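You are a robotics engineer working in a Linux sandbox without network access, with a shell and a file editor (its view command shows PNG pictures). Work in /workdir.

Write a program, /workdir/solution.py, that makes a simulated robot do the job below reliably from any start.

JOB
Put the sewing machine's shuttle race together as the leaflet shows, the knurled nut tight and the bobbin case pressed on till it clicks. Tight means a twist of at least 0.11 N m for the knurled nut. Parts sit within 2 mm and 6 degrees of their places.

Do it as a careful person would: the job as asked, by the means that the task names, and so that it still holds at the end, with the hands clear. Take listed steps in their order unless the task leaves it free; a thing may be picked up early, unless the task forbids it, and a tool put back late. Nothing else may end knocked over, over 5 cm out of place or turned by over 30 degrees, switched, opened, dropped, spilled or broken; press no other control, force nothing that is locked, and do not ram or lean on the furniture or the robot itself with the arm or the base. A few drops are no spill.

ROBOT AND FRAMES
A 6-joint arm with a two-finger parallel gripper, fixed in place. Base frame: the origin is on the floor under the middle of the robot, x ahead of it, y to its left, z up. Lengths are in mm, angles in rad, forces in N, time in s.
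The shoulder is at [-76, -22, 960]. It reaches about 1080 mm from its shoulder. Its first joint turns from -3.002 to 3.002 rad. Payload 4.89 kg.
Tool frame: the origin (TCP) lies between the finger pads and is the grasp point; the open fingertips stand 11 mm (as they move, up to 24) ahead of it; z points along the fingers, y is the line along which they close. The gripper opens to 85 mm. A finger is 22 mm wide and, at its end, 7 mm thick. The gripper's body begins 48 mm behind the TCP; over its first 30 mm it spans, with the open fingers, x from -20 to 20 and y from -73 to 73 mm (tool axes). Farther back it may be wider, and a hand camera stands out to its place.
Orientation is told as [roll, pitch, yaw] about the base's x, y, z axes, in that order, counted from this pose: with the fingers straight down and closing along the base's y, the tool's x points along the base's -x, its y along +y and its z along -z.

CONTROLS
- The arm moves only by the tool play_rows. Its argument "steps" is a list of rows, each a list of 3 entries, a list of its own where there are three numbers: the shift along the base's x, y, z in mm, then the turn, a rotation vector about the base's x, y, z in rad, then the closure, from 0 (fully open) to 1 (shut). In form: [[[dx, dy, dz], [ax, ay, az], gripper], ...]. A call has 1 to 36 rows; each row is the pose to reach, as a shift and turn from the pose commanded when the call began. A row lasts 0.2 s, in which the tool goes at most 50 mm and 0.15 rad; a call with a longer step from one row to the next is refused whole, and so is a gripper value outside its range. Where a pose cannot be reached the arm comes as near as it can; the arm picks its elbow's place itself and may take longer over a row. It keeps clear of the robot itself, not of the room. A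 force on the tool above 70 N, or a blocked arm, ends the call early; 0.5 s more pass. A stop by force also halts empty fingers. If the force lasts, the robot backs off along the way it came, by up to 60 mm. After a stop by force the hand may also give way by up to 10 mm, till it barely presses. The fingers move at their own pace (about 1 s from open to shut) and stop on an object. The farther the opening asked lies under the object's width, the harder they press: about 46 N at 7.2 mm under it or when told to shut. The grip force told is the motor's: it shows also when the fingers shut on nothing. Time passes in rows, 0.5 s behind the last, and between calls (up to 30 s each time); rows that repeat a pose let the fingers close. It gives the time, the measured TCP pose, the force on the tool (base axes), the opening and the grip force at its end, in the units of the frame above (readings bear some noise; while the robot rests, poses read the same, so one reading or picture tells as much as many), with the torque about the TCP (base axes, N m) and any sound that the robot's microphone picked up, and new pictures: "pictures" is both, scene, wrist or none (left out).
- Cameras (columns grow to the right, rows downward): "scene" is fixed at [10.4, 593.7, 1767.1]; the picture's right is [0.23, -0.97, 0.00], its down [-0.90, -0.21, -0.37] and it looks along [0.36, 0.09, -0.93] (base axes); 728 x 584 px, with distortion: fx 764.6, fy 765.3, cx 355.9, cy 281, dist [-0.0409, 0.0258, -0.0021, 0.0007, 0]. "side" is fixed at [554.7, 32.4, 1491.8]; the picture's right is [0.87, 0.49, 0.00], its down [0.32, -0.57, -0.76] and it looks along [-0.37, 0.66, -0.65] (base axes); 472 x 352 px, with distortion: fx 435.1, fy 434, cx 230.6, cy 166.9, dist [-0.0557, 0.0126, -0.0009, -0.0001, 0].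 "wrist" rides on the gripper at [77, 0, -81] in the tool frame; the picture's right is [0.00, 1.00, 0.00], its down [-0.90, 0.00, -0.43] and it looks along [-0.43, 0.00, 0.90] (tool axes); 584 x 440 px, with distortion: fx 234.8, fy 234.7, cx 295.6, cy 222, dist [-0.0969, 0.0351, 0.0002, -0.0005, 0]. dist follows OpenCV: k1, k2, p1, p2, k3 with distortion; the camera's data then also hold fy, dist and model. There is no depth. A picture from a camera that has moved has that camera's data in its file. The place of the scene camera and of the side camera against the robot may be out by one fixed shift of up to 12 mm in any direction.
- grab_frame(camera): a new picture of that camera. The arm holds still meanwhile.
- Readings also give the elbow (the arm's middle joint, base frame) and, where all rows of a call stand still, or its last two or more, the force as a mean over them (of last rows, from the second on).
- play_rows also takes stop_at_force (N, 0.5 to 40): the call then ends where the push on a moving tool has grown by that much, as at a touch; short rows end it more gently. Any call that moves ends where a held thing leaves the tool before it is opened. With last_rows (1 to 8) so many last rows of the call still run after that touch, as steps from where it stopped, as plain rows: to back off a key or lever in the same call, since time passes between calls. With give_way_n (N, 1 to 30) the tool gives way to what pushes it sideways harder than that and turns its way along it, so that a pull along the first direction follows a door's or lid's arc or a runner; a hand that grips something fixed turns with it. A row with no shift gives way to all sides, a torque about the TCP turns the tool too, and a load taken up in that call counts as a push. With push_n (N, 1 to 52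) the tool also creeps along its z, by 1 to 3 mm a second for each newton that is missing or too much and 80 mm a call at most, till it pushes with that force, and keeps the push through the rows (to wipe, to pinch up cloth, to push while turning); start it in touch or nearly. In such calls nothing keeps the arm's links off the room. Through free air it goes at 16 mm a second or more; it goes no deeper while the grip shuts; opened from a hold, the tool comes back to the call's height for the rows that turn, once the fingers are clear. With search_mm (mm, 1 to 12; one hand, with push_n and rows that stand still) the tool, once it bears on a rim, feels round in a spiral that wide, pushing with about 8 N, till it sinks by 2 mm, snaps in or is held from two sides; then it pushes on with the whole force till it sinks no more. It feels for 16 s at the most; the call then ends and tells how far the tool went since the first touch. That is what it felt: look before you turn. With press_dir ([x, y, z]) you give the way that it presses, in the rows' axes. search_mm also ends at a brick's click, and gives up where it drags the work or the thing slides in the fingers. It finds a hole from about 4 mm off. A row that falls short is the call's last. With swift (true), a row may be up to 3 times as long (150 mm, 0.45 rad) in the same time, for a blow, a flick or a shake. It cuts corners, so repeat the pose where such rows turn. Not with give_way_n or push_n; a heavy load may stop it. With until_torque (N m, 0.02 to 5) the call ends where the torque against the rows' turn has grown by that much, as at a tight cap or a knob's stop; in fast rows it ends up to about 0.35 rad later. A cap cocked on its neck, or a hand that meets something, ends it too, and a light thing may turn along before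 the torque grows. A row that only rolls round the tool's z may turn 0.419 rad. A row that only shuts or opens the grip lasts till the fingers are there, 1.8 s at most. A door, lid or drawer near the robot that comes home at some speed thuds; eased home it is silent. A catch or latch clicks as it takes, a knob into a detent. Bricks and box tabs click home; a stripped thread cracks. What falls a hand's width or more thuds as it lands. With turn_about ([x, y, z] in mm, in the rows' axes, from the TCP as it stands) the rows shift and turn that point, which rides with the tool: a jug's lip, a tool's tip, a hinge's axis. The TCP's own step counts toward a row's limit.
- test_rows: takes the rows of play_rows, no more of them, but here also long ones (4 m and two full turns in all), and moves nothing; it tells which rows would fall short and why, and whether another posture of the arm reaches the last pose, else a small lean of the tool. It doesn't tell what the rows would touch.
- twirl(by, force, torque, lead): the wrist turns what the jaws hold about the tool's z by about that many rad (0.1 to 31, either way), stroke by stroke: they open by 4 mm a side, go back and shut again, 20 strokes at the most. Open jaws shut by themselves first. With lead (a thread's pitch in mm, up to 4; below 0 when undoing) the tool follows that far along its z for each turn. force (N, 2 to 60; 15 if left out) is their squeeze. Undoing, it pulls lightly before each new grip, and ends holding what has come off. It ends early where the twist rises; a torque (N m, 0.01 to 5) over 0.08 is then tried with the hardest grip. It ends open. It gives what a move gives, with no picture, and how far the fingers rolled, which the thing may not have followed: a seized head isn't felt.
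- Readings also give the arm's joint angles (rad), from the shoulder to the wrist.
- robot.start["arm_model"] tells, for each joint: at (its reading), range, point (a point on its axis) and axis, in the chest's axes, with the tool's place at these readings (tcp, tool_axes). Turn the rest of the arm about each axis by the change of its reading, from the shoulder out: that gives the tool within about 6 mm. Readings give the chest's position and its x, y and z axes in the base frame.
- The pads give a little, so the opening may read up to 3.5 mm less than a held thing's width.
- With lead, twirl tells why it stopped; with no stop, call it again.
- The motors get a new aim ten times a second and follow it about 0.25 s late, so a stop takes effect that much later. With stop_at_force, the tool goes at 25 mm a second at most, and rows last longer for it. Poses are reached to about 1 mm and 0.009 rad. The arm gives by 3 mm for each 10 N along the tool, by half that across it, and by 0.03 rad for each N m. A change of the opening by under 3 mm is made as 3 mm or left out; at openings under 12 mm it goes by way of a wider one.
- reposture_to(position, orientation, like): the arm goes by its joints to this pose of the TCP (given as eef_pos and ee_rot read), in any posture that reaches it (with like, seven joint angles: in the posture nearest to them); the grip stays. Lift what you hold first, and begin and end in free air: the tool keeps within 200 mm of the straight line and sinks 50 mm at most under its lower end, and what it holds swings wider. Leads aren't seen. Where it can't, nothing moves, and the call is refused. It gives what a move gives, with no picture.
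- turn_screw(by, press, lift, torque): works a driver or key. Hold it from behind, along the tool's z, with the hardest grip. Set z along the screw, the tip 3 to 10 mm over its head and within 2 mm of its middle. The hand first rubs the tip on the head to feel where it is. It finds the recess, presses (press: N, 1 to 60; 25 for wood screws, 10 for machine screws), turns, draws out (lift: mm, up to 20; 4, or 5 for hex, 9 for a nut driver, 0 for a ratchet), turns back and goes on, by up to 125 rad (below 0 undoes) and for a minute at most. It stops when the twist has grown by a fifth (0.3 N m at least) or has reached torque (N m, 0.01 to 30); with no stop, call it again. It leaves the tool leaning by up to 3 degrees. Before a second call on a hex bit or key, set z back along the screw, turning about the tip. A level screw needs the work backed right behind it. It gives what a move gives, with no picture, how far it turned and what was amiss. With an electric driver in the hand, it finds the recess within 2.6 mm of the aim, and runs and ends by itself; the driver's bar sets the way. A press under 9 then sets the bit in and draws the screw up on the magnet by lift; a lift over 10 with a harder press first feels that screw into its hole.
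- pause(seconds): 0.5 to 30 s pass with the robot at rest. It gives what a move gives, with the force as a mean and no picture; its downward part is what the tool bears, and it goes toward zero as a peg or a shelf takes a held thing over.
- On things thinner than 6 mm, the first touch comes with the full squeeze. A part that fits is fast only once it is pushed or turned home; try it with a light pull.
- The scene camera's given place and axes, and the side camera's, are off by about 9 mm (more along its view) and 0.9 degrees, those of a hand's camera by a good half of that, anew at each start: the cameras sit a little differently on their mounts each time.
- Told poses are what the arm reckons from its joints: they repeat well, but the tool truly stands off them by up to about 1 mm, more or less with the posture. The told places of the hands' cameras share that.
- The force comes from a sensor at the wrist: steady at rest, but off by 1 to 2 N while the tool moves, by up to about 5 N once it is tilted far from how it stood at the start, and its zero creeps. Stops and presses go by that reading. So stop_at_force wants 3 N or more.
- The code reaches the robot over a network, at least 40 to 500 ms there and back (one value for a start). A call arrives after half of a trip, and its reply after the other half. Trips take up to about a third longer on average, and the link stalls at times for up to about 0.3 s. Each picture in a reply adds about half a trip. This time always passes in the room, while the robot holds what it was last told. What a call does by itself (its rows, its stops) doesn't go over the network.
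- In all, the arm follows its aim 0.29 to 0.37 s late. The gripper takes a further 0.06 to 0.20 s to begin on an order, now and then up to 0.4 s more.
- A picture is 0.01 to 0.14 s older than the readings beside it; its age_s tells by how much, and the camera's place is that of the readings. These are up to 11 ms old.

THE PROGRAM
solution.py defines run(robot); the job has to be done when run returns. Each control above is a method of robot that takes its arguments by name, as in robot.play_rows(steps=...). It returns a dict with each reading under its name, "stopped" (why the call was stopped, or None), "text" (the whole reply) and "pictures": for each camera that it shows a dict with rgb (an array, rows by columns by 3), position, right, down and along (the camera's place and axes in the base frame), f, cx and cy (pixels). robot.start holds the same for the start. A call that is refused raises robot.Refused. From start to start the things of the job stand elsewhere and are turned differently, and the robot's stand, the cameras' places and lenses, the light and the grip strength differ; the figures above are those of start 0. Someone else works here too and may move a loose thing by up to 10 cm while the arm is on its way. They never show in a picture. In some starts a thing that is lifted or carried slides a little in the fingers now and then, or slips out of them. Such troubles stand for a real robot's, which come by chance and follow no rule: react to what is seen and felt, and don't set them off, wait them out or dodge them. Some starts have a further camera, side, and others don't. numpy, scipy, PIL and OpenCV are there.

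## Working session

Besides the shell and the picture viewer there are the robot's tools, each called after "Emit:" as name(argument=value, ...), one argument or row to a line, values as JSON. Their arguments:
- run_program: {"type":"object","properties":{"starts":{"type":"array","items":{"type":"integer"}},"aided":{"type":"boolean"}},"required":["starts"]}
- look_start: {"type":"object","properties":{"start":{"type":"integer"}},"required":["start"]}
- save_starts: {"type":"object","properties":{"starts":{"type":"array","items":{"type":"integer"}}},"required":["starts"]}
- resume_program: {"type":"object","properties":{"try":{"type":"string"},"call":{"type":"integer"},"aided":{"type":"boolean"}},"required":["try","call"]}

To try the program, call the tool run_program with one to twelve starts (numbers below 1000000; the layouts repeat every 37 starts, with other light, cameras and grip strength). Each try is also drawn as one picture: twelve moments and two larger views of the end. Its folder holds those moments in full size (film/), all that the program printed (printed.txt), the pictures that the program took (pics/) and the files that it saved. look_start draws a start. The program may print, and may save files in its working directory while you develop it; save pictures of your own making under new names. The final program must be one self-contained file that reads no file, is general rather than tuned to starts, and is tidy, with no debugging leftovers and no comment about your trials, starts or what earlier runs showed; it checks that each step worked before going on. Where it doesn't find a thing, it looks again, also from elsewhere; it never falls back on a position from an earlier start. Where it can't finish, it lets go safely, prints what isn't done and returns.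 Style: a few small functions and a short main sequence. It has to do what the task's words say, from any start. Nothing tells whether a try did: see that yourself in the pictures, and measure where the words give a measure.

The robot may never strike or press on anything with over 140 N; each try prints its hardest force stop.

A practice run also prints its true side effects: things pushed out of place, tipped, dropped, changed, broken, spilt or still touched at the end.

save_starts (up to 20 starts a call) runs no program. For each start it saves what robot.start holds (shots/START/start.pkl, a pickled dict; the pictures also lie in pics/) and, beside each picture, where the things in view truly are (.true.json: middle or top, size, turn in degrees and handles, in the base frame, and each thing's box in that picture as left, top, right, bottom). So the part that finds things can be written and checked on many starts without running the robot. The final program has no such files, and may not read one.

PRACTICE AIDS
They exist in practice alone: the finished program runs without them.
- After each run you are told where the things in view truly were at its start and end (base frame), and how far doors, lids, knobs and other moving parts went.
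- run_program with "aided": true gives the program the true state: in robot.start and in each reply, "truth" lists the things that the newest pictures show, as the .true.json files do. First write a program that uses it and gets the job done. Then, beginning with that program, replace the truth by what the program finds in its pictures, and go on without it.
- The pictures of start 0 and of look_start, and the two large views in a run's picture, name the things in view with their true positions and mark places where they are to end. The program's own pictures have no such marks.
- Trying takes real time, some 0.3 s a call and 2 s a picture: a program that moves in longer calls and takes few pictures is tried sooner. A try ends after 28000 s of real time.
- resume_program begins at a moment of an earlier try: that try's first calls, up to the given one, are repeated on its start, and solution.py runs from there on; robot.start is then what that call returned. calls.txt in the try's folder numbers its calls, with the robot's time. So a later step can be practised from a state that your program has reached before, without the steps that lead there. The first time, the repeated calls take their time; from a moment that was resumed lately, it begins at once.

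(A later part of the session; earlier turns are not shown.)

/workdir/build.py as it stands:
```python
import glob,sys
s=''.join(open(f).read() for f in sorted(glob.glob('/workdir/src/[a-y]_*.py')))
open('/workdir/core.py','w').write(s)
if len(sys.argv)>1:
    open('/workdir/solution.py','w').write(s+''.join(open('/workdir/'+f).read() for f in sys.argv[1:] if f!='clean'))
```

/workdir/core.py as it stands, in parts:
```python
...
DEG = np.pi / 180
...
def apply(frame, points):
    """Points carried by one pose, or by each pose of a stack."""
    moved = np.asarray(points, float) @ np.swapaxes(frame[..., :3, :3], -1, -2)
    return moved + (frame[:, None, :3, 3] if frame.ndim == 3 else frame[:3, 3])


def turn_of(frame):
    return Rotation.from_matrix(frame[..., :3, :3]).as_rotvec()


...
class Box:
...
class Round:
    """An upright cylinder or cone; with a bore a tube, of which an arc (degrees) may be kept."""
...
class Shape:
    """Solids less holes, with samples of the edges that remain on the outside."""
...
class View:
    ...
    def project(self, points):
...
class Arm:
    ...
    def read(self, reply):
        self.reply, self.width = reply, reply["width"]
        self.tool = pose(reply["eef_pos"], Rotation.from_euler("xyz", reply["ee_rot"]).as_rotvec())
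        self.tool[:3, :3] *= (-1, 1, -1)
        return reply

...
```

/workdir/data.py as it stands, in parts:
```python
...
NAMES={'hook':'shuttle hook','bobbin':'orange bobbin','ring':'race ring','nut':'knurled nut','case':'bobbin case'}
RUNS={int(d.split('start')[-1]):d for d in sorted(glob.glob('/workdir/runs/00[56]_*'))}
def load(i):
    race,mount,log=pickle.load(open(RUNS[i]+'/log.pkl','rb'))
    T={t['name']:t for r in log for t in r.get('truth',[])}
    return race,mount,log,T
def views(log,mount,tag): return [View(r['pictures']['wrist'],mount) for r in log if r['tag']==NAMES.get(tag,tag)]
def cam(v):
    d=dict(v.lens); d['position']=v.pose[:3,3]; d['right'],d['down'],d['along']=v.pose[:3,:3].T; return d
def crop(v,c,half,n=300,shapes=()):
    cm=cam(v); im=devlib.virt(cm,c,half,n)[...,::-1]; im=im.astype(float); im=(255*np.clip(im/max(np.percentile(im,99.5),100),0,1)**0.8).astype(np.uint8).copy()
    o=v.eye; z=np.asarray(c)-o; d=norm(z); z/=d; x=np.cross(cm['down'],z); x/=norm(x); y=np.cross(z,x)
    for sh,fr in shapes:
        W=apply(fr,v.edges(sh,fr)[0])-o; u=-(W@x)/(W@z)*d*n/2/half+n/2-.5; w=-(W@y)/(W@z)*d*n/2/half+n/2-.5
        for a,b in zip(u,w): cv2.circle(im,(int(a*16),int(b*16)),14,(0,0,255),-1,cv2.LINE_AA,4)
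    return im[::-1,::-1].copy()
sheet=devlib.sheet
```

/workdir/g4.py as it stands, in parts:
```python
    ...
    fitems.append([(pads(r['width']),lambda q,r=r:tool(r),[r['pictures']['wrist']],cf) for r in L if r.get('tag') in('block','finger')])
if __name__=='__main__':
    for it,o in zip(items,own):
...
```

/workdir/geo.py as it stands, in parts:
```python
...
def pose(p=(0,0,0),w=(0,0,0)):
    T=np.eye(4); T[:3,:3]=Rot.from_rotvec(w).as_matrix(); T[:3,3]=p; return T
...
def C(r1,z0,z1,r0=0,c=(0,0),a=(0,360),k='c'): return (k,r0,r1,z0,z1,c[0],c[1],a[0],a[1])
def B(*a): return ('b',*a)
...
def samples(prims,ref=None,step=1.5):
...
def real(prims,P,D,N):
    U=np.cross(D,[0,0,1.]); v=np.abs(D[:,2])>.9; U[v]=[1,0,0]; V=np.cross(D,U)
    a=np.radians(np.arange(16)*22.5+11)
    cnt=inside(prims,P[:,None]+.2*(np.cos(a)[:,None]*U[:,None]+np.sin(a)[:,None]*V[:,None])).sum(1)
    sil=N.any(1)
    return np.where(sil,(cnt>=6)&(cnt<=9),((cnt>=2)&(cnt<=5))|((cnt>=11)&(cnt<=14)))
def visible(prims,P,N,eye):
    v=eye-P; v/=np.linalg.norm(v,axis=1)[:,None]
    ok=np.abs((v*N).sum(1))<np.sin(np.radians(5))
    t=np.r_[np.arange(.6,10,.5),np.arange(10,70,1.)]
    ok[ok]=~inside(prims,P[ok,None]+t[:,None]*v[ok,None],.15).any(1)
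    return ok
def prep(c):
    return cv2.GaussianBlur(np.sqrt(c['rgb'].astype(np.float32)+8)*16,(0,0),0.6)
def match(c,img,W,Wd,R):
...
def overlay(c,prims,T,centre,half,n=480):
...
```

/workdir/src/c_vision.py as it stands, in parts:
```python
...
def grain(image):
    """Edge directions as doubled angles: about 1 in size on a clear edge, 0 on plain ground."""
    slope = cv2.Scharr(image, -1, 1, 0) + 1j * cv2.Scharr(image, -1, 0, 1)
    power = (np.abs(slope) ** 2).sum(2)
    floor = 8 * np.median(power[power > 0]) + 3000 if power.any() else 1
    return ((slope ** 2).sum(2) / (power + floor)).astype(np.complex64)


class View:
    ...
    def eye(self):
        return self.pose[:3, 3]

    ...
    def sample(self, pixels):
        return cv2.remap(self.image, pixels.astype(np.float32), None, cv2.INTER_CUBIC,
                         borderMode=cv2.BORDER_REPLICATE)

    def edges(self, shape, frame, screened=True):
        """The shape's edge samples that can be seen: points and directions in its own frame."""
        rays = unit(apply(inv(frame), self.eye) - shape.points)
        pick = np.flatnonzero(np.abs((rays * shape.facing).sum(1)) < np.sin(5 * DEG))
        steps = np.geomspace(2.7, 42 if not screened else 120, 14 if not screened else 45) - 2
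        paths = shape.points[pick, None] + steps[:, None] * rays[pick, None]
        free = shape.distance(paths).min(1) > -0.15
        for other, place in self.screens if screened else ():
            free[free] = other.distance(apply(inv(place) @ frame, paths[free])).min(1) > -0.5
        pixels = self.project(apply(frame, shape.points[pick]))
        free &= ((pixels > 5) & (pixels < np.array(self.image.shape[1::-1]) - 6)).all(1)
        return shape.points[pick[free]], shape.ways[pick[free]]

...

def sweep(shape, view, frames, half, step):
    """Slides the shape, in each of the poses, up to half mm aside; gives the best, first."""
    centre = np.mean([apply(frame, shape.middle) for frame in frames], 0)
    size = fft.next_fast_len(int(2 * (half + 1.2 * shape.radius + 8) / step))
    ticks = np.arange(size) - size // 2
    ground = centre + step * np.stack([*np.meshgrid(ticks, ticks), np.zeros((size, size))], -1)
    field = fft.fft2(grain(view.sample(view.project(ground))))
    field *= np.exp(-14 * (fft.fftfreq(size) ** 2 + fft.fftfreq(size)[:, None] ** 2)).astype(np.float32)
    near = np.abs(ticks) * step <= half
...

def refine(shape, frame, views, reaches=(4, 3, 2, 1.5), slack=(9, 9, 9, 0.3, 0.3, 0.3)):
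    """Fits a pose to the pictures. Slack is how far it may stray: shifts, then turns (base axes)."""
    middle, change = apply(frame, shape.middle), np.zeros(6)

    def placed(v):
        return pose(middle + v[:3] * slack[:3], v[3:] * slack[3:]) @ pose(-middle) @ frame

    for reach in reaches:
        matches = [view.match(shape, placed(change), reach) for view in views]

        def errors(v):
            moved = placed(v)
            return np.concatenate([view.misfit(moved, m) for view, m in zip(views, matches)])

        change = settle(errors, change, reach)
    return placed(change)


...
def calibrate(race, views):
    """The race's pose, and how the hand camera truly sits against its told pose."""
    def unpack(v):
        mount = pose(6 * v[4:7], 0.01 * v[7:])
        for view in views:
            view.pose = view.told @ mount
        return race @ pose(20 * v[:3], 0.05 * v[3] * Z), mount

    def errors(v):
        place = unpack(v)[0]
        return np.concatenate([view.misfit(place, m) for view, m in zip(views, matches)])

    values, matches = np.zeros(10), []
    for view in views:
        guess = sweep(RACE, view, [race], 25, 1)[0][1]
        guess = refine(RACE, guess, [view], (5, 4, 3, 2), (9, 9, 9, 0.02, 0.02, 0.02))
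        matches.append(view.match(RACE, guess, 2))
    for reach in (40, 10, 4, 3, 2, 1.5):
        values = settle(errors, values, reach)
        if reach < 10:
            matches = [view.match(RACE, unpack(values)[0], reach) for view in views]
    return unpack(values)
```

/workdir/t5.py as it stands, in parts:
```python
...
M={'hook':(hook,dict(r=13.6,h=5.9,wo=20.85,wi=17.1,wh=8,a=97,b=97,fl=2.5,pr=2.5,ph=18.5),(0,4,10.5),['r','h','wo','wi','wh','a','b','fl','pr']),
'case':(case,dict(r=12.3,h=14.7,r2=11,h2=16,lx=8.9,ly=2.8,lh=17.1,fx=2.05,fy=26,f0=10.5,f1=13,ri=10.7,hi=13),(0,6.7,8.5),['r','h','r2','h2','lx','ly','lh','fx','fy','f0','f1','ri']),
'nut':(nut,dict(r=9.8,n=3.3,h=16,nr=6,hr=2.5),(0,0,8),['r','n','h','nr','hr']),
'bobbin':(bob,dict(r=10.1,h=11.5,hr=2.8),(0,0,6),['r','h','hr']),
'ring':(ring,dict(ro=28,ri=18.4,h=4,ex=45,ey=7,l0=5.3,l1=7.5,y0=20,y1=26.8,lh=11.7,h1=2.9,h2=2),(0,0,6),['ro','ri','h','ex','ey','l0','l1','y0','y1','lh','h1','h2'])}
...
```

```bash
cd /workdir && cat > t6.py <<'E'
from data import *
import geo,re
from geo import C,B
exec(open('t5.py').read().split('import sys')[0])
def race_m(p): return [B(-p['bx'],p['bx'],-p['by'],p['by'],0,p['bh']),C(p['ro'],p['bh'],p['fl']),C(p['ro'],p['fl'],p['top'],p['ri']),B(-p['ex'],-26,-p['ey'],p['ey'],p['bh'],p['et']),B(26,p['ex'],-p['ey'],p['ey'],p['bh'],p['et']),C(p['ri']+.1,p['fl'],p['dt'],p['di'],a=(270-p['da'],270+p['da'])),C(p['sr'],p['et'],48.5,c=(-p['sx'],0)),C(p['pr'],p['et'],43.2,c=(p['sx'],0))]
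M['race']=(race_m,dict(bx=60,by=40,bh=16,ro=28,fl=25,top=33.8,ri=21.3,ex=44,ey=6.8,et=33.8,dt=32.6,di=15.4,da=66,sr=2.6,sx=38,pr=1.4),0,'bx by bh ro fl top ri ex ey et dt di da sr sx pr'.split())
M['board']=(lambda p:[B(-p['x'],p['x'],-p['y0'],p['y1'],-9,0)],dict(x=200,y0=110,y1=90),0,[])
M['hook'][3].remove('fl'); M['hook'][3].remove('b'); h0=M['hook'][0]; M['hook']=(lambda p:h0({**p,'b':p['a']}),*M['hook'][1:])
M['hook'][1].update(h=6.5,wh=9,a=99); M['case'][1].update(h=15,h2=16.5,lh=17.2,f0=11,f1=12.5)
M['nut'][3][:]=['r','h','hr']
P={};PR={}
def add(k,v,s): P[k]=float(v); PR[k]=(float(v),s)
for m,(fn,par,off,free) in M.items():
    for k in free: add(f'{m}.{k}',par[k],1)
def dims(m,P): return M[m][0]({k:P.get(f'{m}.{k}',v) for k,v in M[m][1].items()})
items=[]
for i in RUNS:
    race,mount,log,T=load(i)
    for k,v,s in zip(range(6),[*mount[:3,3],*turn_of(mount)*100],[5,5,8,.6,.6,.6]): add(f'{i}m{k}',v,s); PR[f'{i}m{k}']=(0,s)
    add(f'{i}z',0,.5)
    things=[('race','block',pose([*race[:2,3],767],turn_of(race)))]
    for part in NAMES:
        t=T[NAMES[part]]
        if t['tilt']!=0 or (i in (1,18,23,15) and part!='bobbin' and part!='nut'): continue
        fr=pose(t['centre'],t['yaw']*DEG*Z)@pose(-np.array(M[part][2])); fr[2,3]={758:758,759:758,757:758,766:767,767:767,768:767,775:775}[round(fr[2,3])]
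        things.append((part,part,fr))
    for m,tag,fr in things:
        for k,s in zip('xyaz',(2,2,5,.15)): add(f'{i}{m}{k}',0,s)
        for j,v in enumerate(views(log,mount,tag)):
            for k in range(3): add(f'{i}{m}{j}v{k}',0,.12)
            keys=[k for k in P if k.startswith(m+'.')]+[f'{i}m{k}' for k in range(6)]+[f'{i}z']+[f'{i}{m}{k}' for k in 'xyaz']+[f'{i}{m}{j}v{k}' for k in range(3)]
            items.append((i,m,j,fr,v,keys,geo.prep(v.lens)))
def state(it,P):
    i,m,j,fr,v,keys,img=it; g=lambda k:P[f'{i}{k}']
    v.pose=pose([g(f'{m}{j}v{k}') for k in range(3)])@v.told@pose([g(f'm{k}') for k in range(3)],[g(f'm{k}')/100 for k in (3,4,5)])
    return cam(v),pose([g(m+'x'),g(m+'y'),g(m+'z')+g('z')])@fr@pose(turn=g(m+'a')*DEG*Z)
K=list(P); idx={k:n for n,k in enumerate(K)}
for R in (4,3,2,2,1.5,1.5,1.5,1.5,1.5,1.5):
    H=np.diag([1/PR[k][1]**2 for k in K]); G=np.array([(P[k]-PR[k][0])/PR[k][1]**2 for k in K]); allr=[]
    for it in items:
        m=it[1]; pr=dims(m,P); S,D,N=geo.samples(pr); c,F=state(it,P); k=np.flatnonzero(geo.real(pr,S,D,N)); k=k[geo.visible(pr,S[k],N[k],apply(inv(F),c['position']))]
        uv,n,w=geo.match(c,it[6],apply(F,S[k]),D[k]@F[:3,:3].T,R)
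        def res(Q,S=None):
            c,F=state(it,Q); S=geo.samples(dims(m,Q),pr)[0] if S is None else S
            return w*((devlib.project(c,apply(F,S[k]))-uv)*n).sum(1)
        r=res(P,S); keys=[q for q in it[5] if R<3 or '.' not in q]; J=np.array([(res({**P,q:P[q]+1e-3},None if '.' in q else S)-r)/1e-3 for q in keys]); W=J/(1+(r/(R/5))**2)
        ii=[idx[q] for q in keys]; H[np.ix_(ii,ii)]+=W@J.T; G[ii]+=W@r; allr.append(r)
    d=np.linalg.solve(H,G)
    for k,x in zip(K,d): P[k]-=1.3*x
print(np.median(np.abs(np.concatenate(allr))))
for m in M: print(m,{k.split('.')[1]:round(float(v),2) for k,v in P.items() if k.startswith(m+'.')})
for i in RUNS: print(i,np.round([P[f'{i}m{k}'] for k in range(6)],1),round(P[f'{i}z'],2),np.round([[P[f'{i}race{j}v{k}'] for k in range(3)] for j in range(4)],1).ravel())
pickle.dump(P,open('bundle.pkl','wb'))
for m in M:
    its=[it for it in items if it[1]==m and it[0] in (2,13,24,34)][:12]
    if its: cv2.imwrite(f'v/f_{m}.png',sheet([geo.overlay(state(it,P)[0],dims(m,P),state(it,P)[1],apply(state(it,P)[1],[0,0,25 if m=='race' else 8]),{'race':65,'ring':50,'nut':16,'bobbin':16}.get(m,26),400 if m!='race' else 700) for it in its[:12 if m!='race' else 4]],4 if m!='race' else 2))
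E
time python3 t6.py
```

```text
0.22237293164156158
hook {'r': 13.51, 'h': 5.87, 'wo': 20.85, 'wi': 16.96, 'wh': 8.16, 'a': 100.37, 'pr': 2.44}
case {'r': 12.18, 'h': 13.75, 'r2': 10.82, 'h2': 15.54, 'lx': 8.73, 'ly': 3.06, 'lh': 15.81, 'fx': 2.14, 'fy': 25.77, 'f0': 11.07, 'f1': 12.29, 'ri': 10.7}
nut {'r': 9.76, 'h': 13.49, 'hr': 2.5}
bobbin {'r': 10.15, 'h': 10.39, 'hr': 2.8}
ring {'ro': 27.98, 'ri': 18.28, 'h': 3.25, 'ex': 44.75, 'ey': 7.15, 'l0': 5.37, 'l1': 7.41, 'y0': 20.03, 'y1': 26.62, 'lh': 11.07, 'h1': 2.9, 'h2': 2.0}
race {'bx': 59.56, 'by': 39.49, 'bh': 16.59, 'ro': 27.94, 'fl': 25.43, 'top': 34.01, 'ri': 21.11, 'ex': 44.02, 'ey': 6.61, 'et': 34.36, 'dt': 32.66, 'di': 15.25, 'da': 66.3, 'sr': 2.67, 'sx': 37.84, 'pr': 1.43}
board {}
0 [0.1 6.7 8.4 0.5 0.  0.1] 0.19 [ 0.1 -0.1  0.  -0.1  0.   0.  -0.  -0.1  0.   0.   0.2 -0. ]
1 [-1.2  3.3 -3.2  0.6  0.   0.5] 0.45 [-0.  -0.   0.  -0.1  0.  -0.   0.1  0.1 -0.1  0.  -0.   0. ]
10 [-4.5  2.2  6.8  0.1  0.1 -0.2] 0.63 [ 0.1  0.   0.  -0.1  0.  -0.  -0.  -0.  -0.   0.  -0.  -0. ]
13 [ -2.7  -2.6 -13.4   0.8   0.5   0.2] 0.92 [-0.1 -0.1  0.  -0.1 -0.1 -0.1  0.   0.1 -0.   0.1 -0.  -0. ]
15 [-2.   1.7 -0.2  0.9 -0.5  0.1] 0.06 [-0.   0.  -0.  -0.   0.   0.   0.   0.1  0.  -0.  -0.1 -0. ]
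17 [-0.1 -4.3 -4.7  0.4 -0.   0. ] 0.64 [ 0.1 -0.1 -0.  -0.1  0.  -0.1 -0.1 -0.1  0.   0.1  0.1  0. ]
18 [-0.3  0.6 -3.6  0.5 -0.1 -0.2] 0.38 [-0.  -0.1 -0.  -0.1  0.1 -0.   0.1  0.   0.   0.1  0.   0. ]
2 [ 3.   1.1 -9.9  0.8  0.4 -0.3] 0.41 [-0.1  0.1 -0.  -0.1 -0.   0.   0.1  0.  -0.1  0.  -0.1 -0. ]
23 [ -8.9  -0.4 -10.2   0.7   0.5   0.2] 0.97 [ 0.1 -0.   0.1 -0.1 -0.  -0.1  0.1  0.   0.  -0.1  0.  -0. ]
24 [-1.6 -2.2  2.3 -0.1  0.4 -0.7] 0.89 [ 0.1  0.1  0.  -0.1 -0.  -0.1  0.1 -0.1 -0.1 -0.   0.1  0. ]
30 [ 1.4 -0.6 -0.4  0.3  0.8  0.9] 0.58 [ 0.  -0.1 -0.  -0.1 -0.   0.  -0.1  0.  -0.1  0.2  0.1 -0. ]
31 [-0.5  1.6 -4.9  0.9 -0.1 -0.1] 0.46 [ 0.  -0.  -0.  -0.  -0.  -0.  -0.   0.  -0.   0.1  0.  -0. ]
34 [ 2.1 -1.2 -9.8  0.7  0.1 -0.1] 0.05 [ 0.1 -0.1  0.  -0.1  0.1  0.  -0.   0.  -0.   0.1  0.   0. ]
real	1m15.405s
user	1m13.786s
sys	0m1.679s
```

View /workdir/v/f_race.png

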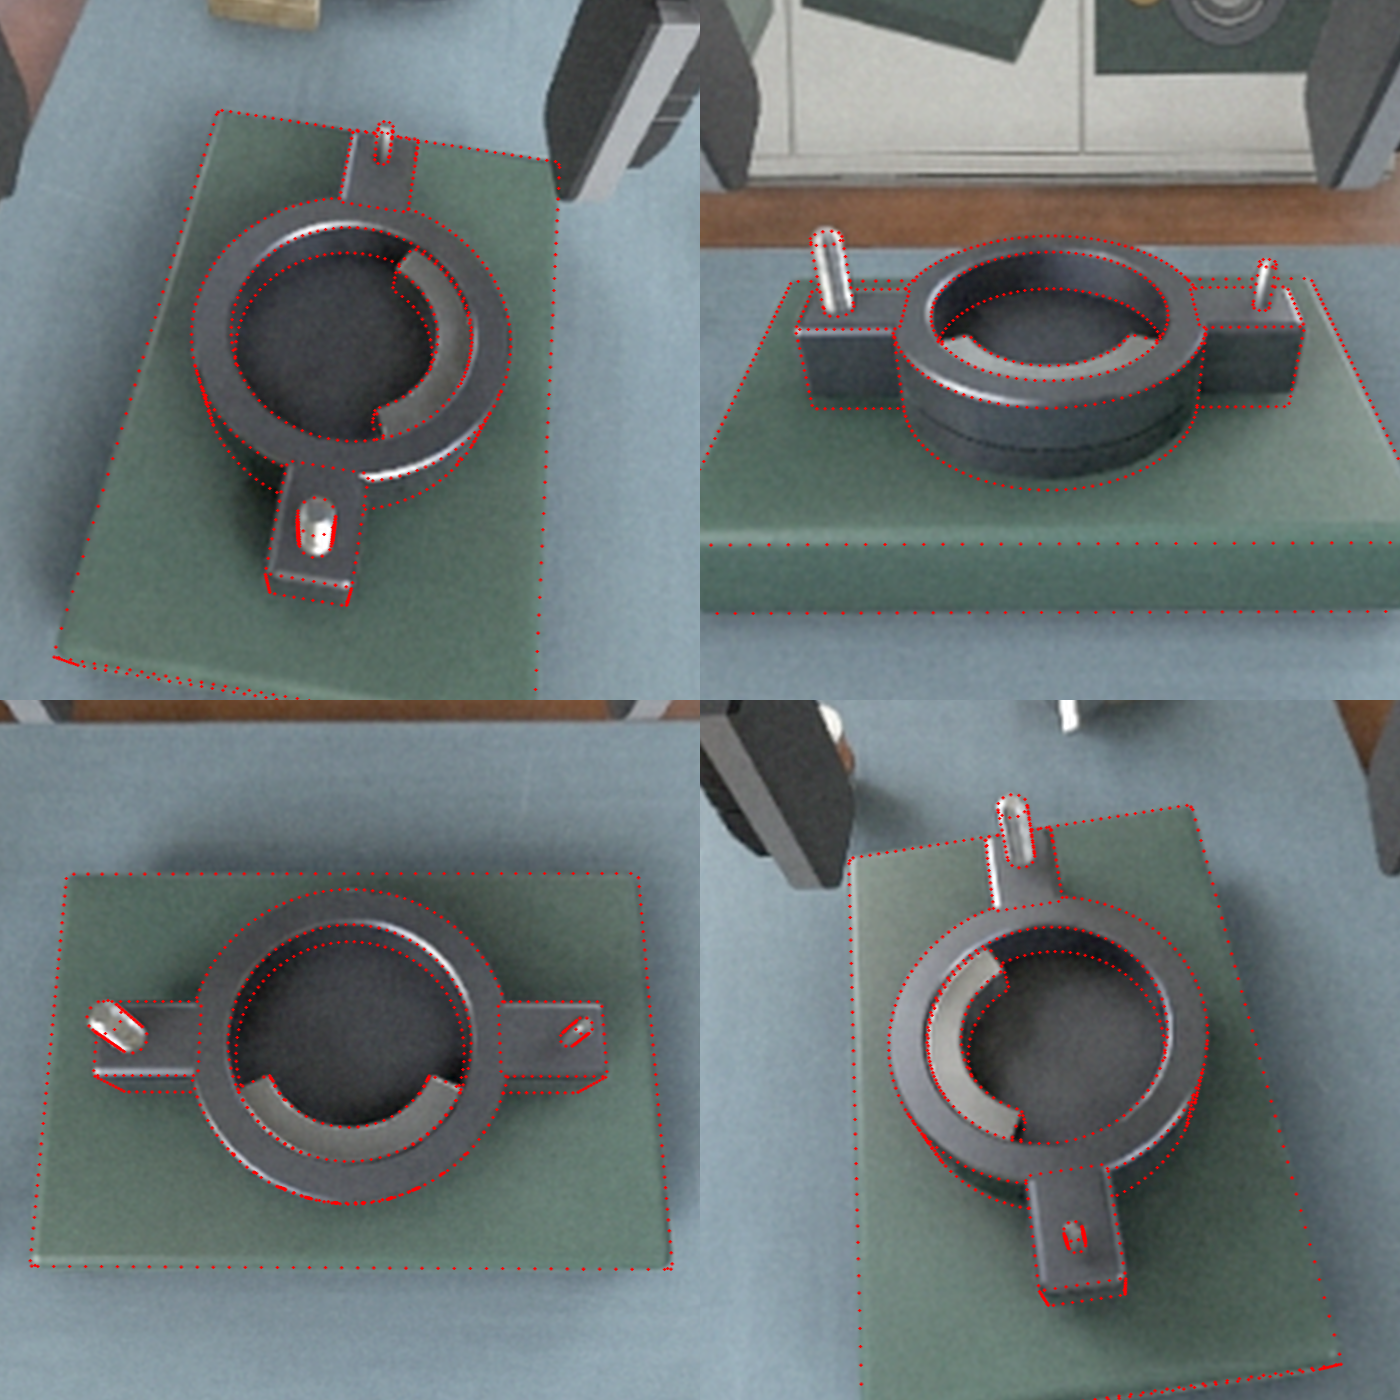

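```bash
cd /workdir && cat > t4.py <<'E'
from data import *
ims=[]
for part,half,runs in (('nut',15,(2,13,10,15)),('bobbin',15,(2,24))):
    for i in runs:
        race,mount,log,T=load(i)
        for v in views(log,mount,part): ims.append(crop(v,T[NAMES[part]]['centre'],half,260))
cv2.imwrite(f'v/a.png',sheet(ims,6))
E
python3 t4.py
```

```text
(no output)
```

View /workdir/v/a.png

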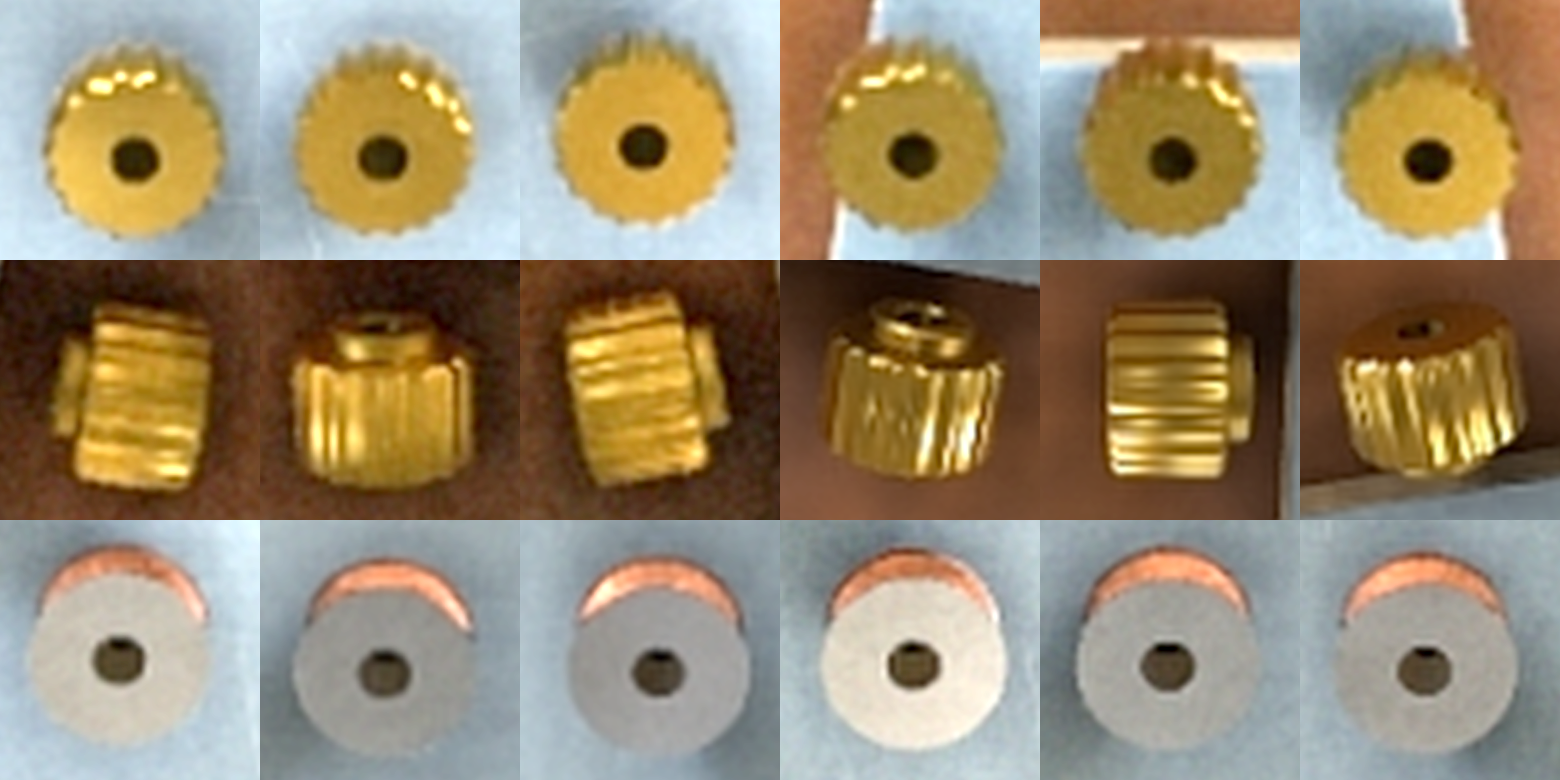

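```bash
cd /workdir && python3 - <<'E'
s=open('t6.py').read()
s=s.replace("C(p['ro'],p['bh'],p['fl'])","C(p['ro'],p['b2'],p['fl'])").replace("p['ey'],p['bh'],p['et'])","p['ey'],p['b2'],p['et'])").replace("bh=16,","bh=17,b2=18,").replace("'bx by bh ","'bx by bh b2 ").replace("fl=25,top=33.8","fl=25.8,top=34.2").replace("et=33.8","et=34.4").replace("dt=32.6","dt=33")
s=s.replace("M['nut'][3][:]=['r','h','hr']","""M['nut']=(lambda p:[C(p['r'],p['n'],p['h'],p['hr']),C(6,0,p['n'],p['hr'])],dict(r=9.8,n=3.3,h=15.5,hr=2.6),(0,0,8),['r','n','h','hr'])
M['bobbin']=(lambda p:[C(p['r'],0,p['h'],p['hr'])],dict(r=10.1,h=11,hr=2.8),(0,0,6),['r','h','hr'])
r0=M['ring'][0]; M['ring']=(lambda p:r0(p)[:5]+[C(p['h1'],0,p['h'],c=(-38,0),k='h'),C(p['h2'],0,p['h'],c=(38,0),k='h')],*M['ring'][1:])""")
s=s.replace("add(f'{i}z',0,.5)","add(f'{i}z',0,.3)")
open('t6.py','w').write(s)
E
time python3 t6.py | cut -c1-330
```

```text
0.2168403155606069
hook {'r': 13.5, 'h': 6.01, 'wo': 20.83, 'wi': 16.96, 'wh': 8.29, 'a': 100.4, 'pr': 2.45}
case {'r': 12.16, 'h': 13.82, 'r2': 10.81, 'h2': 15.61, 'lx': 8.72, 'ly': 3.06, 'lh': 15.87, 'fx': 2.14, 'fy': 25.79, 'f0': 11.08, 'f1': 12.29, 'ri': 10.7}
nut {'r': 9.8, 'n': 6.13, 'h': 13.94, 'hr': 2.53}
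bobbin {'r': 10.15, 'h': 10.61, 'hr': 2.75}
ring {'ro': 27.98, 'ri': 18.27, 'h': 3.32, 'ex': 44.73, 'ey': 7.15, 'l0': 5.35, 'l1': 7.4, 'y0': 20.01, 'y1': 26.65, 'lh': 11.12, 'h1': 2.81, 'h2': 2.0}
race {'bx': 59.46, 'by': 39.42, 'bh': 16.84, 'b2': 19.28, 'ro': 27.92, 'fl': 25.64, 'top': 34.19, 'ri': 21.08, 'ex': 43.88, 'ey': 6.58, 'et': 34.89, 'dt': 32.83, 'di': 15.22, 'da': 66.34, 'sr': 2.68, 'sx': 37.79, 'pr': 1.5}
board {}
0 [ 0.2  6.5  8.6  0.3 -0.1  0.1] 0.14 [ 0.1 -0.1  0.  -0.1  0.   0.  -0.  -0.1 -0.   0.   0.2 -0. ]
1 [-1.2  3.3 -3.   0.6  0.1  0.5] 0.18 [-0.  -0.   0.  -0.1  0.  -0.   0.   0.1 -0.1  0.  -0.1  0. ]
10 [-4.5  2.   7.1  0.1  0.1 -0.1] 0.29 [ 0.1  0.   0.  -0.1  0.  -0.1 -0.  -0.  -0.  -0.   0.  -0. ]
13 [ -2.7  -2.8 -13.    0.7   0.5   0.3] 0.45 [-0.1 -0.1  0.  -0.1 -0.1 -0.1  0.1  0.1 -0.   0.1  0.  -0. ]
15 [-2.   1.7 -0.2  0.8 -0.5  0.1] 0.01 [-0.   0.  -0.  -0.   0.   0.   0.   0.1  0.  -0.  -0.1 -0. ]
17 [-0.1 -4.3 -4.5  0.5  0.   0.1] 0.31 [ 0.1 -0.1 -0.  -0.1  0.  -0.1 -0.1 -0.1  0.   0.1  0.1  0.1]
18 [-0.2  0.4 -3.4  0.4 -0.1 -0.2] 0.16 [-0.  -0.1 -0.  -0.1  0.1 -0.1  0.1  0.   0.   0.   0.   0. ]
2 [ 3.   1.  -9.7  0.8  0.5 -0.3] 0.17 [-0.1  0.1 -0.  -0.1 -0.   0.   0.1  0.  -0.   0.  -0.1 -0. ]
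23 [-8.9 -0.5 -9.8  0.7  0.4  0.3] 0.51 [ 0.1 -0.   0.1 -0.1 -0.1 -0.1  0.1  0.   0.  -0.1  0.  -0. ]
24 [-1.6 -2.4  2.7 -0.1  0.4 -0.7] 0.45 [ 0.1  0.1  0.  -0.1 -0.  -0.1  0.1 -0.1 -0.1 -0.   0.1  0. ]
30 [ 1.5 -0.7 -0.1  0.3  0.8  1. ] 0.26 [ 0.  -0.1 -0.  -0.1 -0.   0.  -0.1  0.  -0.1  0.2  0.1 -0. ]
31 [-0.5  1.5 -4.6  0.8 -0.1 -0.1] 0.18 [ 0.  -0.1 -0.  -0.  -0.  -0.1 -0.   0.  -0.   0.1  0.  -0. ]
34 [ 2.1 -1.2 -9.7  0.7  0.1 -0. ] -0.02 [ 0.1 -0.1  0.  -0.1  0.1  0.  -0.   0.  -0.   0.1  0.   0. ]
real	1m18.836s
user	1m16.422s
sys	0m1.747s
```

```bash
cd /workdir && cat > src/b_models.py <<'E'


# ---------------------------------------------------------------- what the things look like

RACE = Shape([
    Box((-59.7, 59.7), (-39.6, 39.6), (0.7, 17.7)), Round(28, (20, 26.4)), Round(28, (26.4, 35.2), bore=21.2),
    Box((-44, -26), (-6.6, 6.6), (20, 35.2)), Box((26, 44), (-6.6, 6.6), (20, 35.2)),
    Round(21.4, (26.4, 33.7), bore=15.3, arc=(203.7, 336.3)),
    Round(2.65, (35.2, 48.5), (-38, 0)), Round(1.5, (35.2, 44), (38, 0))])
BOARD = Shape([Box((-200, 200), (-110, 90), (-9, 0))])
BENCH = Shape(RACE.solids[:5] + BOARD.solids)

HOOK = Shape([
    Round(13.55, (0.5, 6.9)), Round(20.9, (0.5, 9.1), bore=17, arc=(-10.4, 190.4)),
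    Round(17.1, (0.5, 3), bore=13.4, arc=(-10.4, 190.4)), Round(2.5, (6.9, 19.3))])
BOBBIN = Shape([Round(10.15, (0, 11.5), bore=2.75)])
RING = Shape(
    [Round(28, (0.3, 4.1), bore=18.3), Box((-45, -26), (-7.1, 7.1), (0.3, 4.1)), Box((26, 45), (-7.1, 7.1), (0.3, 4.1)),
     Box((-7.45, -5.35), (20, 26.8), (4.1, 12)), Box((5.35, 7.45), (20, 26.8), (4.1, 12))],
    [Round(2.9, (0.3, 4.1), (-38, 0)), Round(1.9, (0.3, 4.1), (38, 0))])
NUT = Shape([Round(5.8, (0, 3), bore=2.55), Round(9.8, (3, 15), bore=2.55)])
CASE = Shape(
    [Round(12.25, (0, 14.8)), Round(12.25, (14.8, 16.3), top=10.9), Box((-8.8, 8.8), (-3, 3), (16.3, 16.9)),
     Box((-2.1, 2.1), (12, 26), (11, 13.1))],
    [Round(10.6, (0, 13.5))])
E
python3 - <<'E'
s=open('/workdir/src/c_vision.py').read()
a=s.index('def sweep'); b=s.index('def refine')
new='''def sweep(shape, views, frames, half, step, rises=(0,)):
    """Slides the shape, in each of the poses, up to half mm aside and up by each of the rises.

    Gives (score, pose) for the best place of each, the best first.
    """
    centre = np.mean([apply(frame, shape.middle) for frame in frames], 0)
    size = fft.next_fast_len(int(2 * (half + 1.2 * shape.radius + 8) / step))
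    ticks = np.arange(size) - size // 2
    ground = centre + step * np.stack([*np.meshgrid(ticks, ticks), np.zeros((size, size))], -1)
    blur = np.exp(-14 * (fft.fftfreq(size) ** 2 + fft.fftfreq(size)[:, None] ** 2)).astype(np.float32)
    fields = [blur * fft.fft2(grain(view.sample(view.project(ground)))) for view in views]
    near, found = np.flatnonzero(np.abs(ticks) * step <= half), []

    def cell(view, points):
        rays = points - view.eye
        flat = (view.eye + rays * (centre[2] - view.eye[2]) / rays[:, 2:] - centre) / step
        return flat[:, 0] + 1j * flat[:, 1]

    for frame in frames:
        total, length = 0, 1
        for view, field in zip(views, fields):
            points, ways = view.edges(shape, frame, quick=True)
            spots = cell(view, apply(frame, points))
            along, spots = (cell(view, apply(frame, points + ways)) - spots) * step, np.round(spots)
            stamp = np.zeros((size, size), np.complex64)
            np.add.at(stamp, (spots.imag.astype(int), spots.real.astype(int)), -along * np.sign(along))
            stamp /= np.maximum(np.abs(stamp) / 1.5, 1)
            score = fft.ifft2(field * fft.fft2(stamp).conj()).real
            total += np.array([score[np.ix_((near + int(k.imag)) % size, (near + int(k.real)) % size)]
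                               for k in np.round(cell(view, centre + np.outer(rises, Z)))])
            length += np.abs(stamp).sum()
        level, row, column = np.unravel_index(total.argmax(), total.shape)
        shift = step * ticks[near[column]], step * ticks[near[row]], rises[level]
        found.append((total.max() / np.sqrt(length * len(views)), pose(shift) @ frame))
    return sorted(found, key=lambda hit: -hit[0])


'''
s=s[:a]+new+s[b:]
s=s.replace('def edges(self, shape, frame, screened=True)','def edges(self, shape, frame, quick=False)').replace('steps = np.geomspace(2.7, 42 if not screened else 120, 14 if not screened else 45) - 2','steps = (np.geomspace(2.7, 32, 11) if quick else np.geomspace(2.7, 120, 45)) - 2').replace('self.screens if screened else ()','() if quick else self.screens')
s=s.replace('sweep(RACE, view, [race]','sweep(RACE, [view], [race]')
open('/workdir/src/c_vision.py','w').write(s)
E
python3 build.py; cat > t7.py <<'E'
from data import *
import time
out={}
for i in RUNS:
    race,mount,log,T=load(i); t=time.time()
    race,mount=calibrate(race,views(log,mount,'block')); out[i]=race,mount
    b=T['shuttle race block']; print(i,(race[:3,3]-[*b['centre'][:2],767]).round(1),round(turn_of(race)[2]/DEG,2),mount[:3,3].round(1),(turn_of(mount)/DEG).round(2),round(time.time()-t,1),end=' | ')
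    for n,sh,off in (('bobbin',BOBBIN,(0,0,6)),('nut',NUT,(0,0,8)),('case',CASE,(0,6.7,8.5)),('hook',HOOK,(0,4,10.5))):
        t=T[NAMES[n]]
        if t['tilt']: continue
        fr=pose(t['centre'],t['yaw']*DEG*Z)@pose(-np.array(off)); fr[2,3]={758:758,759:758,757:758,766:767,767:767,768:767,775:775}[round(fr[2,3])]
        f=refine(sh,fr,views(log,mount,n)); print(n,(f[:3,3]-fr[:3,3]).round(1),round(np.degrees(np.arccos(f[2,2])),1),end=' ')
    print()
pickle.dump(out,open('cal.pkl','wb'))
E
python3 t7.py
```

```text
0 [-0.1  0.6 -0.3] -45.0 [-0.6  6.8  7.5] [0.14 0.26 0.01] 0.6 | bobbin [-0.3  0.5  0.8] 1.0 nut [-0.3  0.6  0. ] 3.7 case [0.3 0.5 0.1] 1.9 
1 [ 0.2  0.2 -0.1] -89.99 [-1.1  3.6 -4. ] [0.38 0.   0.37] 0.6 | bobbin [ 1.  -0.  -0.2] 3.3 nut [ 0.5  0.3 -0.5] 0.6 case [ 0.5  1.  -0.7] 0.5 hook [0.4 0.4 0.1] 1.4 
10 [ 0.2 -0.8  0.1] -45.04 [-4.1  2.4  6. ] [ 0.05 -0.07 -0.19] 0.5 | bobbin [-0.1 -0.2  0. ] 1.1 case [-0.5 -0.4 -0.2] 0.5 hook [ 0.2 -1.1  0.6] 0.5 
13 [0.2 0.2 0.6] -44.95 [ -2.8  -1.8 -14.5] [0.63 0.32 0.15] 0.6 | bobbin [0.7 0.1 1. ] 4.2 nut [ 0.6 -0.   0.7] 3.8 hook [-0.6  0.1  0.4] 0.5 
15 [-0.2  1.1 -0.7] -90.01 [-1.8  2.3 -0.9] [ 0.69 -0.37  0.16] 0.7 | bobbin [-0.3  1.2 -0.9] 1.4 case [ 0.2  1.  -1.1] 0.8 
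17 [0.7 0.7 0.3] -45.14 [-0.3 -4.2 -5.9] [0.16 0.09 0.08] 0.6 | bobbin [1.5 1.4 0.6] 3.8 nut [0.2 0.3 0.2] 0.8 hook [0.4 0.7 0.4] 0.3 
18 [ 0.3 -0.5 -0.1] -44.77 [-0.5  0.3 -4.2] [ 0.06 -0.   -0.31] 0.6 | bobbin [0.9 0.2 0.4] 4.5 nut [ 0.4 -0.6 -0.8] 3.6 case [-0.4  0.2 -0.1] 1.1 hook [ 0.4  0.1 -0. ] 1.1 
2 [ 1.3 -0.3 -0.2] -44.78 [  2.6   1.4 -10.6] [ 0.53  0.43 -0.25] 0.6 | bobbin [ 0.9 -0.1 -0.4] 2.6 nut [ 1.3  0.3 -0.1] 2.6 hook [ 0.3  0.2 -0.4] 1.4 
23 [ 0.2 -0.3  0.9] -44.92 [ -9.2   0.5 -11.5] [0.53 0.38 0.04] 0.6 | bobbin [-0.4  0.3  1.6] 1.4 nut [-0.1 -0.1  1.4] 0.7 case [ 0.6 -0.4  1.1] 0.7 
24 [-0.1 -0.1  0.6] -44.34 [-2.1 -2.1  1.3] [-0.17  0.45 -0.73] 0.6 | bobbin [-0.  -0.5  0.4] 0.6 nut [0.6 0.1 1. ] 3.7 hook [ 0.1 -0.3  0.8] 0.4 
30 [-0.2 -0.6 -0.2] -45.33 [ 1.4 -0.3 -1.2] [0.24 0.43 0.74] 0.6 | bobbin [-0.3  0.  -0.3] 0.3 nut [ 0.  -1.1  0.2] 3.6 case [ 0.2 -1.  -0.4] 0.8 
31 [ 0.8  0.1 -0.2] -45.57 [-0.3  2.3 -5.7] [ 0.7  -0.17  0.04] 0.6 | bobbin [ 1.1  0.5 -0.4] 0.8 nut [-0.3  0.6  0. ] 1.2 hook [ 0.1  0.9 -0.4] 0.5 
34 [-0.3 -0.4 -0.7] -44.74 [  1.8  -0.8 -10.7] [ 0.49  0.21 -0.14] 0.7 | bobbin [-1.2 -1.  -0.4] 3.1 nut [ 0.3 -0.8  0.1] 2.2 hook [ 0.2 -1.1 -0.1] 0.9 
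```

```bash
cd /workdir && cat > t8.py <<'E'
from data import *
import time,sys
CAL=pickle.load(open('cal.pkl','rb'))
def lying(shape,lean,heading,spin):
    frame=pose(turn=heading*DEG*Z)@pose(turn=lean*DEG*X)@pose(turn=spin*DEG*Z)
    frame[:3,3]=-apply(frame,shape.middle)*(1,1,0)-apply(frame,shape.points)[:,2].min()*Z
    return frame
R=range(0,360,15)
H={'hook':(HOOK,[(0,h,0) for h in R]+[(150,h,180) for h in R]+[(22,h,s-h) for h in range(0,360,90) for s in range(0,360,20)]),
'ring':(RING,[(0,h,0) for h in range(0,360,10)]+[(170,h,0) for h in range(0,360,10)]),
'case':(CASE,[(l,h,0) for h in R for l in (0,180)]+[(90,h,s) for h in R for s in (-115,115)]),
'nut':(NUT,[(0,0,0),(180,0,0)]+[(90,h,0) for h in R]),
'bobbin':(BOBBIN,[(0,0,0)]+[(90,h,0) for h in R[:12]])}
H={k:(s,[lying(s,*a) for a in l]) for k,(s,l) in H.items()}
def support(shape,frame,views):
    good=n=0
    for v in views:
        points,ways=v.edges(shape,frame)
        if not len(points): continue
        px=v.project(apply(frame,points)); al=v.project(apply(frame,points+ways))-px; al=al[:,0]+1j*al[:,1]
        g=cv2.remap(v.grain.view(np.float32).reshape(*v.grain.shape,2),px[None].astype(np.float32),None,cv2.INTER_LINEAR)[0].view(np.complex64)[:,0]
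        w=np.abs(al); good+=(-(g*np.conj(al*al)).real/(w+1e-9)).sum(); n+=w.sum()
    return good/(n+1e-9)
if __name__=='__main__':
  for i in RUNS:
    race,mount,log,T=load(i); race,mount=CAL[i]; vs=views(log,mount,'scan'); t0=time.time(); s=f'{i:2d} '
    for name,(shape,hyp) in H.items():
        hits=[]
        for x in range(-275,276,110):
            for y in (-75,20,115):
                c=apply(race,[x,y,-3]); v=min(vs,key=lambda v:norm(v.eye-c))
                hits+=[(sc,f,v) for sc,f in sweep(shape,[v],[pose(c)@h for h in hyp],56,1.4)[:6]]
        hits.sort(key=lambda h:-h[0]); keep=[]
        for sc,f,v in hits:
            m=apply(f,shape.middle); l=apply(inv(race),m)
            if abs(l[0])<60 and abs(l[1])<40: continue
            if all(norm(m-k[1])>12 for k in keep): keep.append((sc,m,f,v))
        keep=keep[:8]; tr=np.array(T[NAMES[name]]['centre']); d=[norm((k[1]-tr)[:2]) for k in keep]; j=int(np.argmin(d))
        sup=[support(shape,refine(shape,k[2],[k[3]],(3,2,1.5),(3,3,3,.2,.2,.2)),[k[3]]) for k in keep]
        o=[k for k in range(len(keep)) if k!=j]; w=max(o,key=lambda k:sup[k]); what=min(T.values(),key=lambda t:norm(t['centre'][:2]-keep[w][1][:2]))
        s+=f"| {name[:3]} #{j} d{d[j]:2.0f} {keep[j][0]:.1f}/{keep[o[0]][0]:.1f} s{sup[j]:.2f}/{sup[w]:.2f} {what['name'].split()[1][:3] if norm(what['centre'][:2]-keep[w][1][:2])<20 else '   '} "
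    print(s,round(time.time()-t0),flush=True)
E
OMP_NUM_THREADS=1 python3 t8.py
```

```text
 0 | hoo #5 d75 3.9/5.5 s0.28/0.32     | rin #1 d69 3.8/4.2 s0.22/0.25     | cas #4 d27 6.0/6.9 s0.00/0.63     | nut #0 d 1 6.0/5.9 s0.51/0.75 bob | bob #1 d 7 6.0/6.1 s0.81/0.81 nut  8
 1 | hoo #0 d 6 9.9/6.5 s0.77/0.34 rin | rin #0 d 1 10.6/5.1 s0.74/0.27 hoo | cas #0 d10 8.2/7.5 s0.72/0.61     | nut #0 d 3 6.1/5.2 s0.55/0.74 bob | bob #1 d 6 5.7/6.3 s0.76/0.79 nut  8
10 | hoo #0 d 4 9.1/5.5 s0.68/0.36 cas | rin #0 d 1 11.0/4.6 s0.68/0.26 hoo | cas #0 d 8 8.0/6.2 s0.78/0.57     | nut #7 d61 3.3/4.2 s0.41/0.71 bob | bob #0 d 4 4.2/3.9 s0.71/0.61      8
13 | hoo #0 d 2 10.0/5.4 s0.79/0.32     | rin #0 d 3 5.6/4.9 s0.39/0.27 hoo | cas #0 d12 8.2/6.5 s0.76/0.59 hoo | nut #0 d 2 5.3/4.9 s0.67/0.69 bob | bob #1 d 6 4.9/5.3 s0.74/0.67 nut  8
15 | hoo #0 d 5 8.0/6.4 s0.62/0.52 rin | rin #0 d 5 9.4/4.9 s0.69/0.28 rin | cas #0 d 7 8.5/7.2 s0.73/0.57     | nut #1 d 1 4.5/4.5 s0.56/0.58     | bob #0 d 7 4.8/4.2 s0.73/0.65      8
17 | hoo #0 d 5 9.2/6.7 s0.73/0.36 rin | rin #0 d 3 10.8/5.0 s0.65/0.22 hoo | cas #2 d 8 5.8/7.0 s0.67/0.53     | nut #0 d 0 6.1/5.0 s0.71/0.75 bob | bob #1 d 4 5.0/5.9 s0.73/0.71 nut  8
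18 | hoo #0 d 3 8.7/7.3 s0.63/0.49     | rin #0 d 3 7.5/6.4 s0.42/0.34     | cas #1 d 8 8.5/8.8 s0.68/0.60     | nut #0 d 0 7.0/5.9 s0.51/0.84 bob | bob #1 d 5 6.0/6.7 s0.83/0.79 nut  8
 2 | hoo #0 d 3 9.5/6.0 s0.73/0.39     | rin #0 d 2 7.9/5.0 s0.58/0.26 hoo | cas #1 d 9 7.4/8.1 s0.59/0.52     | nut #0 d 3 6.8/5.4 s0.81/0.75 bob | bob #1 d 5 5.6/6.5 s0.77/0.81 nut  8
23 | hoo #3 d 4 4.8/5.6 s0.45/0.40     | rin #0 d 0 5.7/4.4 s0.37/0.28     | cas #0 d 5 9.0/7.0 s0.79/0.60     | nut #0 d 2 6.0/5.3 s0.53/0.80 bob | bob #1 d 6 5.5/5.6 s0.78/0.69 nut  9
24 | hoo #0 d 4 10.5/6.0 s0.79/0.35     | rin #0 d 2 9.5/5.3 s0.67/0.26 hoo | cas #2 d 7 6.3/6.7 s0.59/0.53     | nut #1 d 1 5.4/5.7 s0.80/0.83 bob | bob #0 d 5 5.9/5.3 s0.83/0.77 nut  8
30 | hoo #0 d 7 9.9/6.2 s0.74/0.36 cas | rin #0 d 1 9.6/5.7 s0.68/0.32 hoo | cas #0 d 6 7.2/7.1 s0.66/0.53     | nut #0 d 4 5.9/5.7 s0.59/0.84 bob | bob #0 d 6 5.8/5.5 s0.80/0.80 nut  8
31 | hoo #0 d 3 9.7/6.1 s0.80/0.41 rin | rin #0 d 3 11.2/5.4 s0.75/0.28     | cas #4 d115 6.4/7.0 s0.54/0.62     | nut #2 d15 4.6/5.2 s0.42/0.80 bob | bob #0 d 7 5.3/4.1 s0.82/0.68      9
34 | hoo #0 d 3 10.2/6.7 s0.82/0.45 rin | rin #0 d 2 10.9/4.6 s0.70/0.24     | cas #5 d159 5.5/7.4 s0.47/0.58 hoo | nut #0 d 3 6.1/5.3 s0.52/0.76 bob | bob #1 d 6 5.5/5.8 s0.73/0.75 nut  8
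```

```bash
cd /workdir && cat > t4.py <<'E'
from data import *
ims=[]
for i in (0,34,31):
    race,mount,log,T=load(i)
    for v in views(log,mount,'scan'): ims.append(v.lens['rgb'][::-1,::-1,::-1])
cv2.imwrite(f'v/a.png',sheet(ims,3))
E
python3 t4.py
```

```text
(no output)
```

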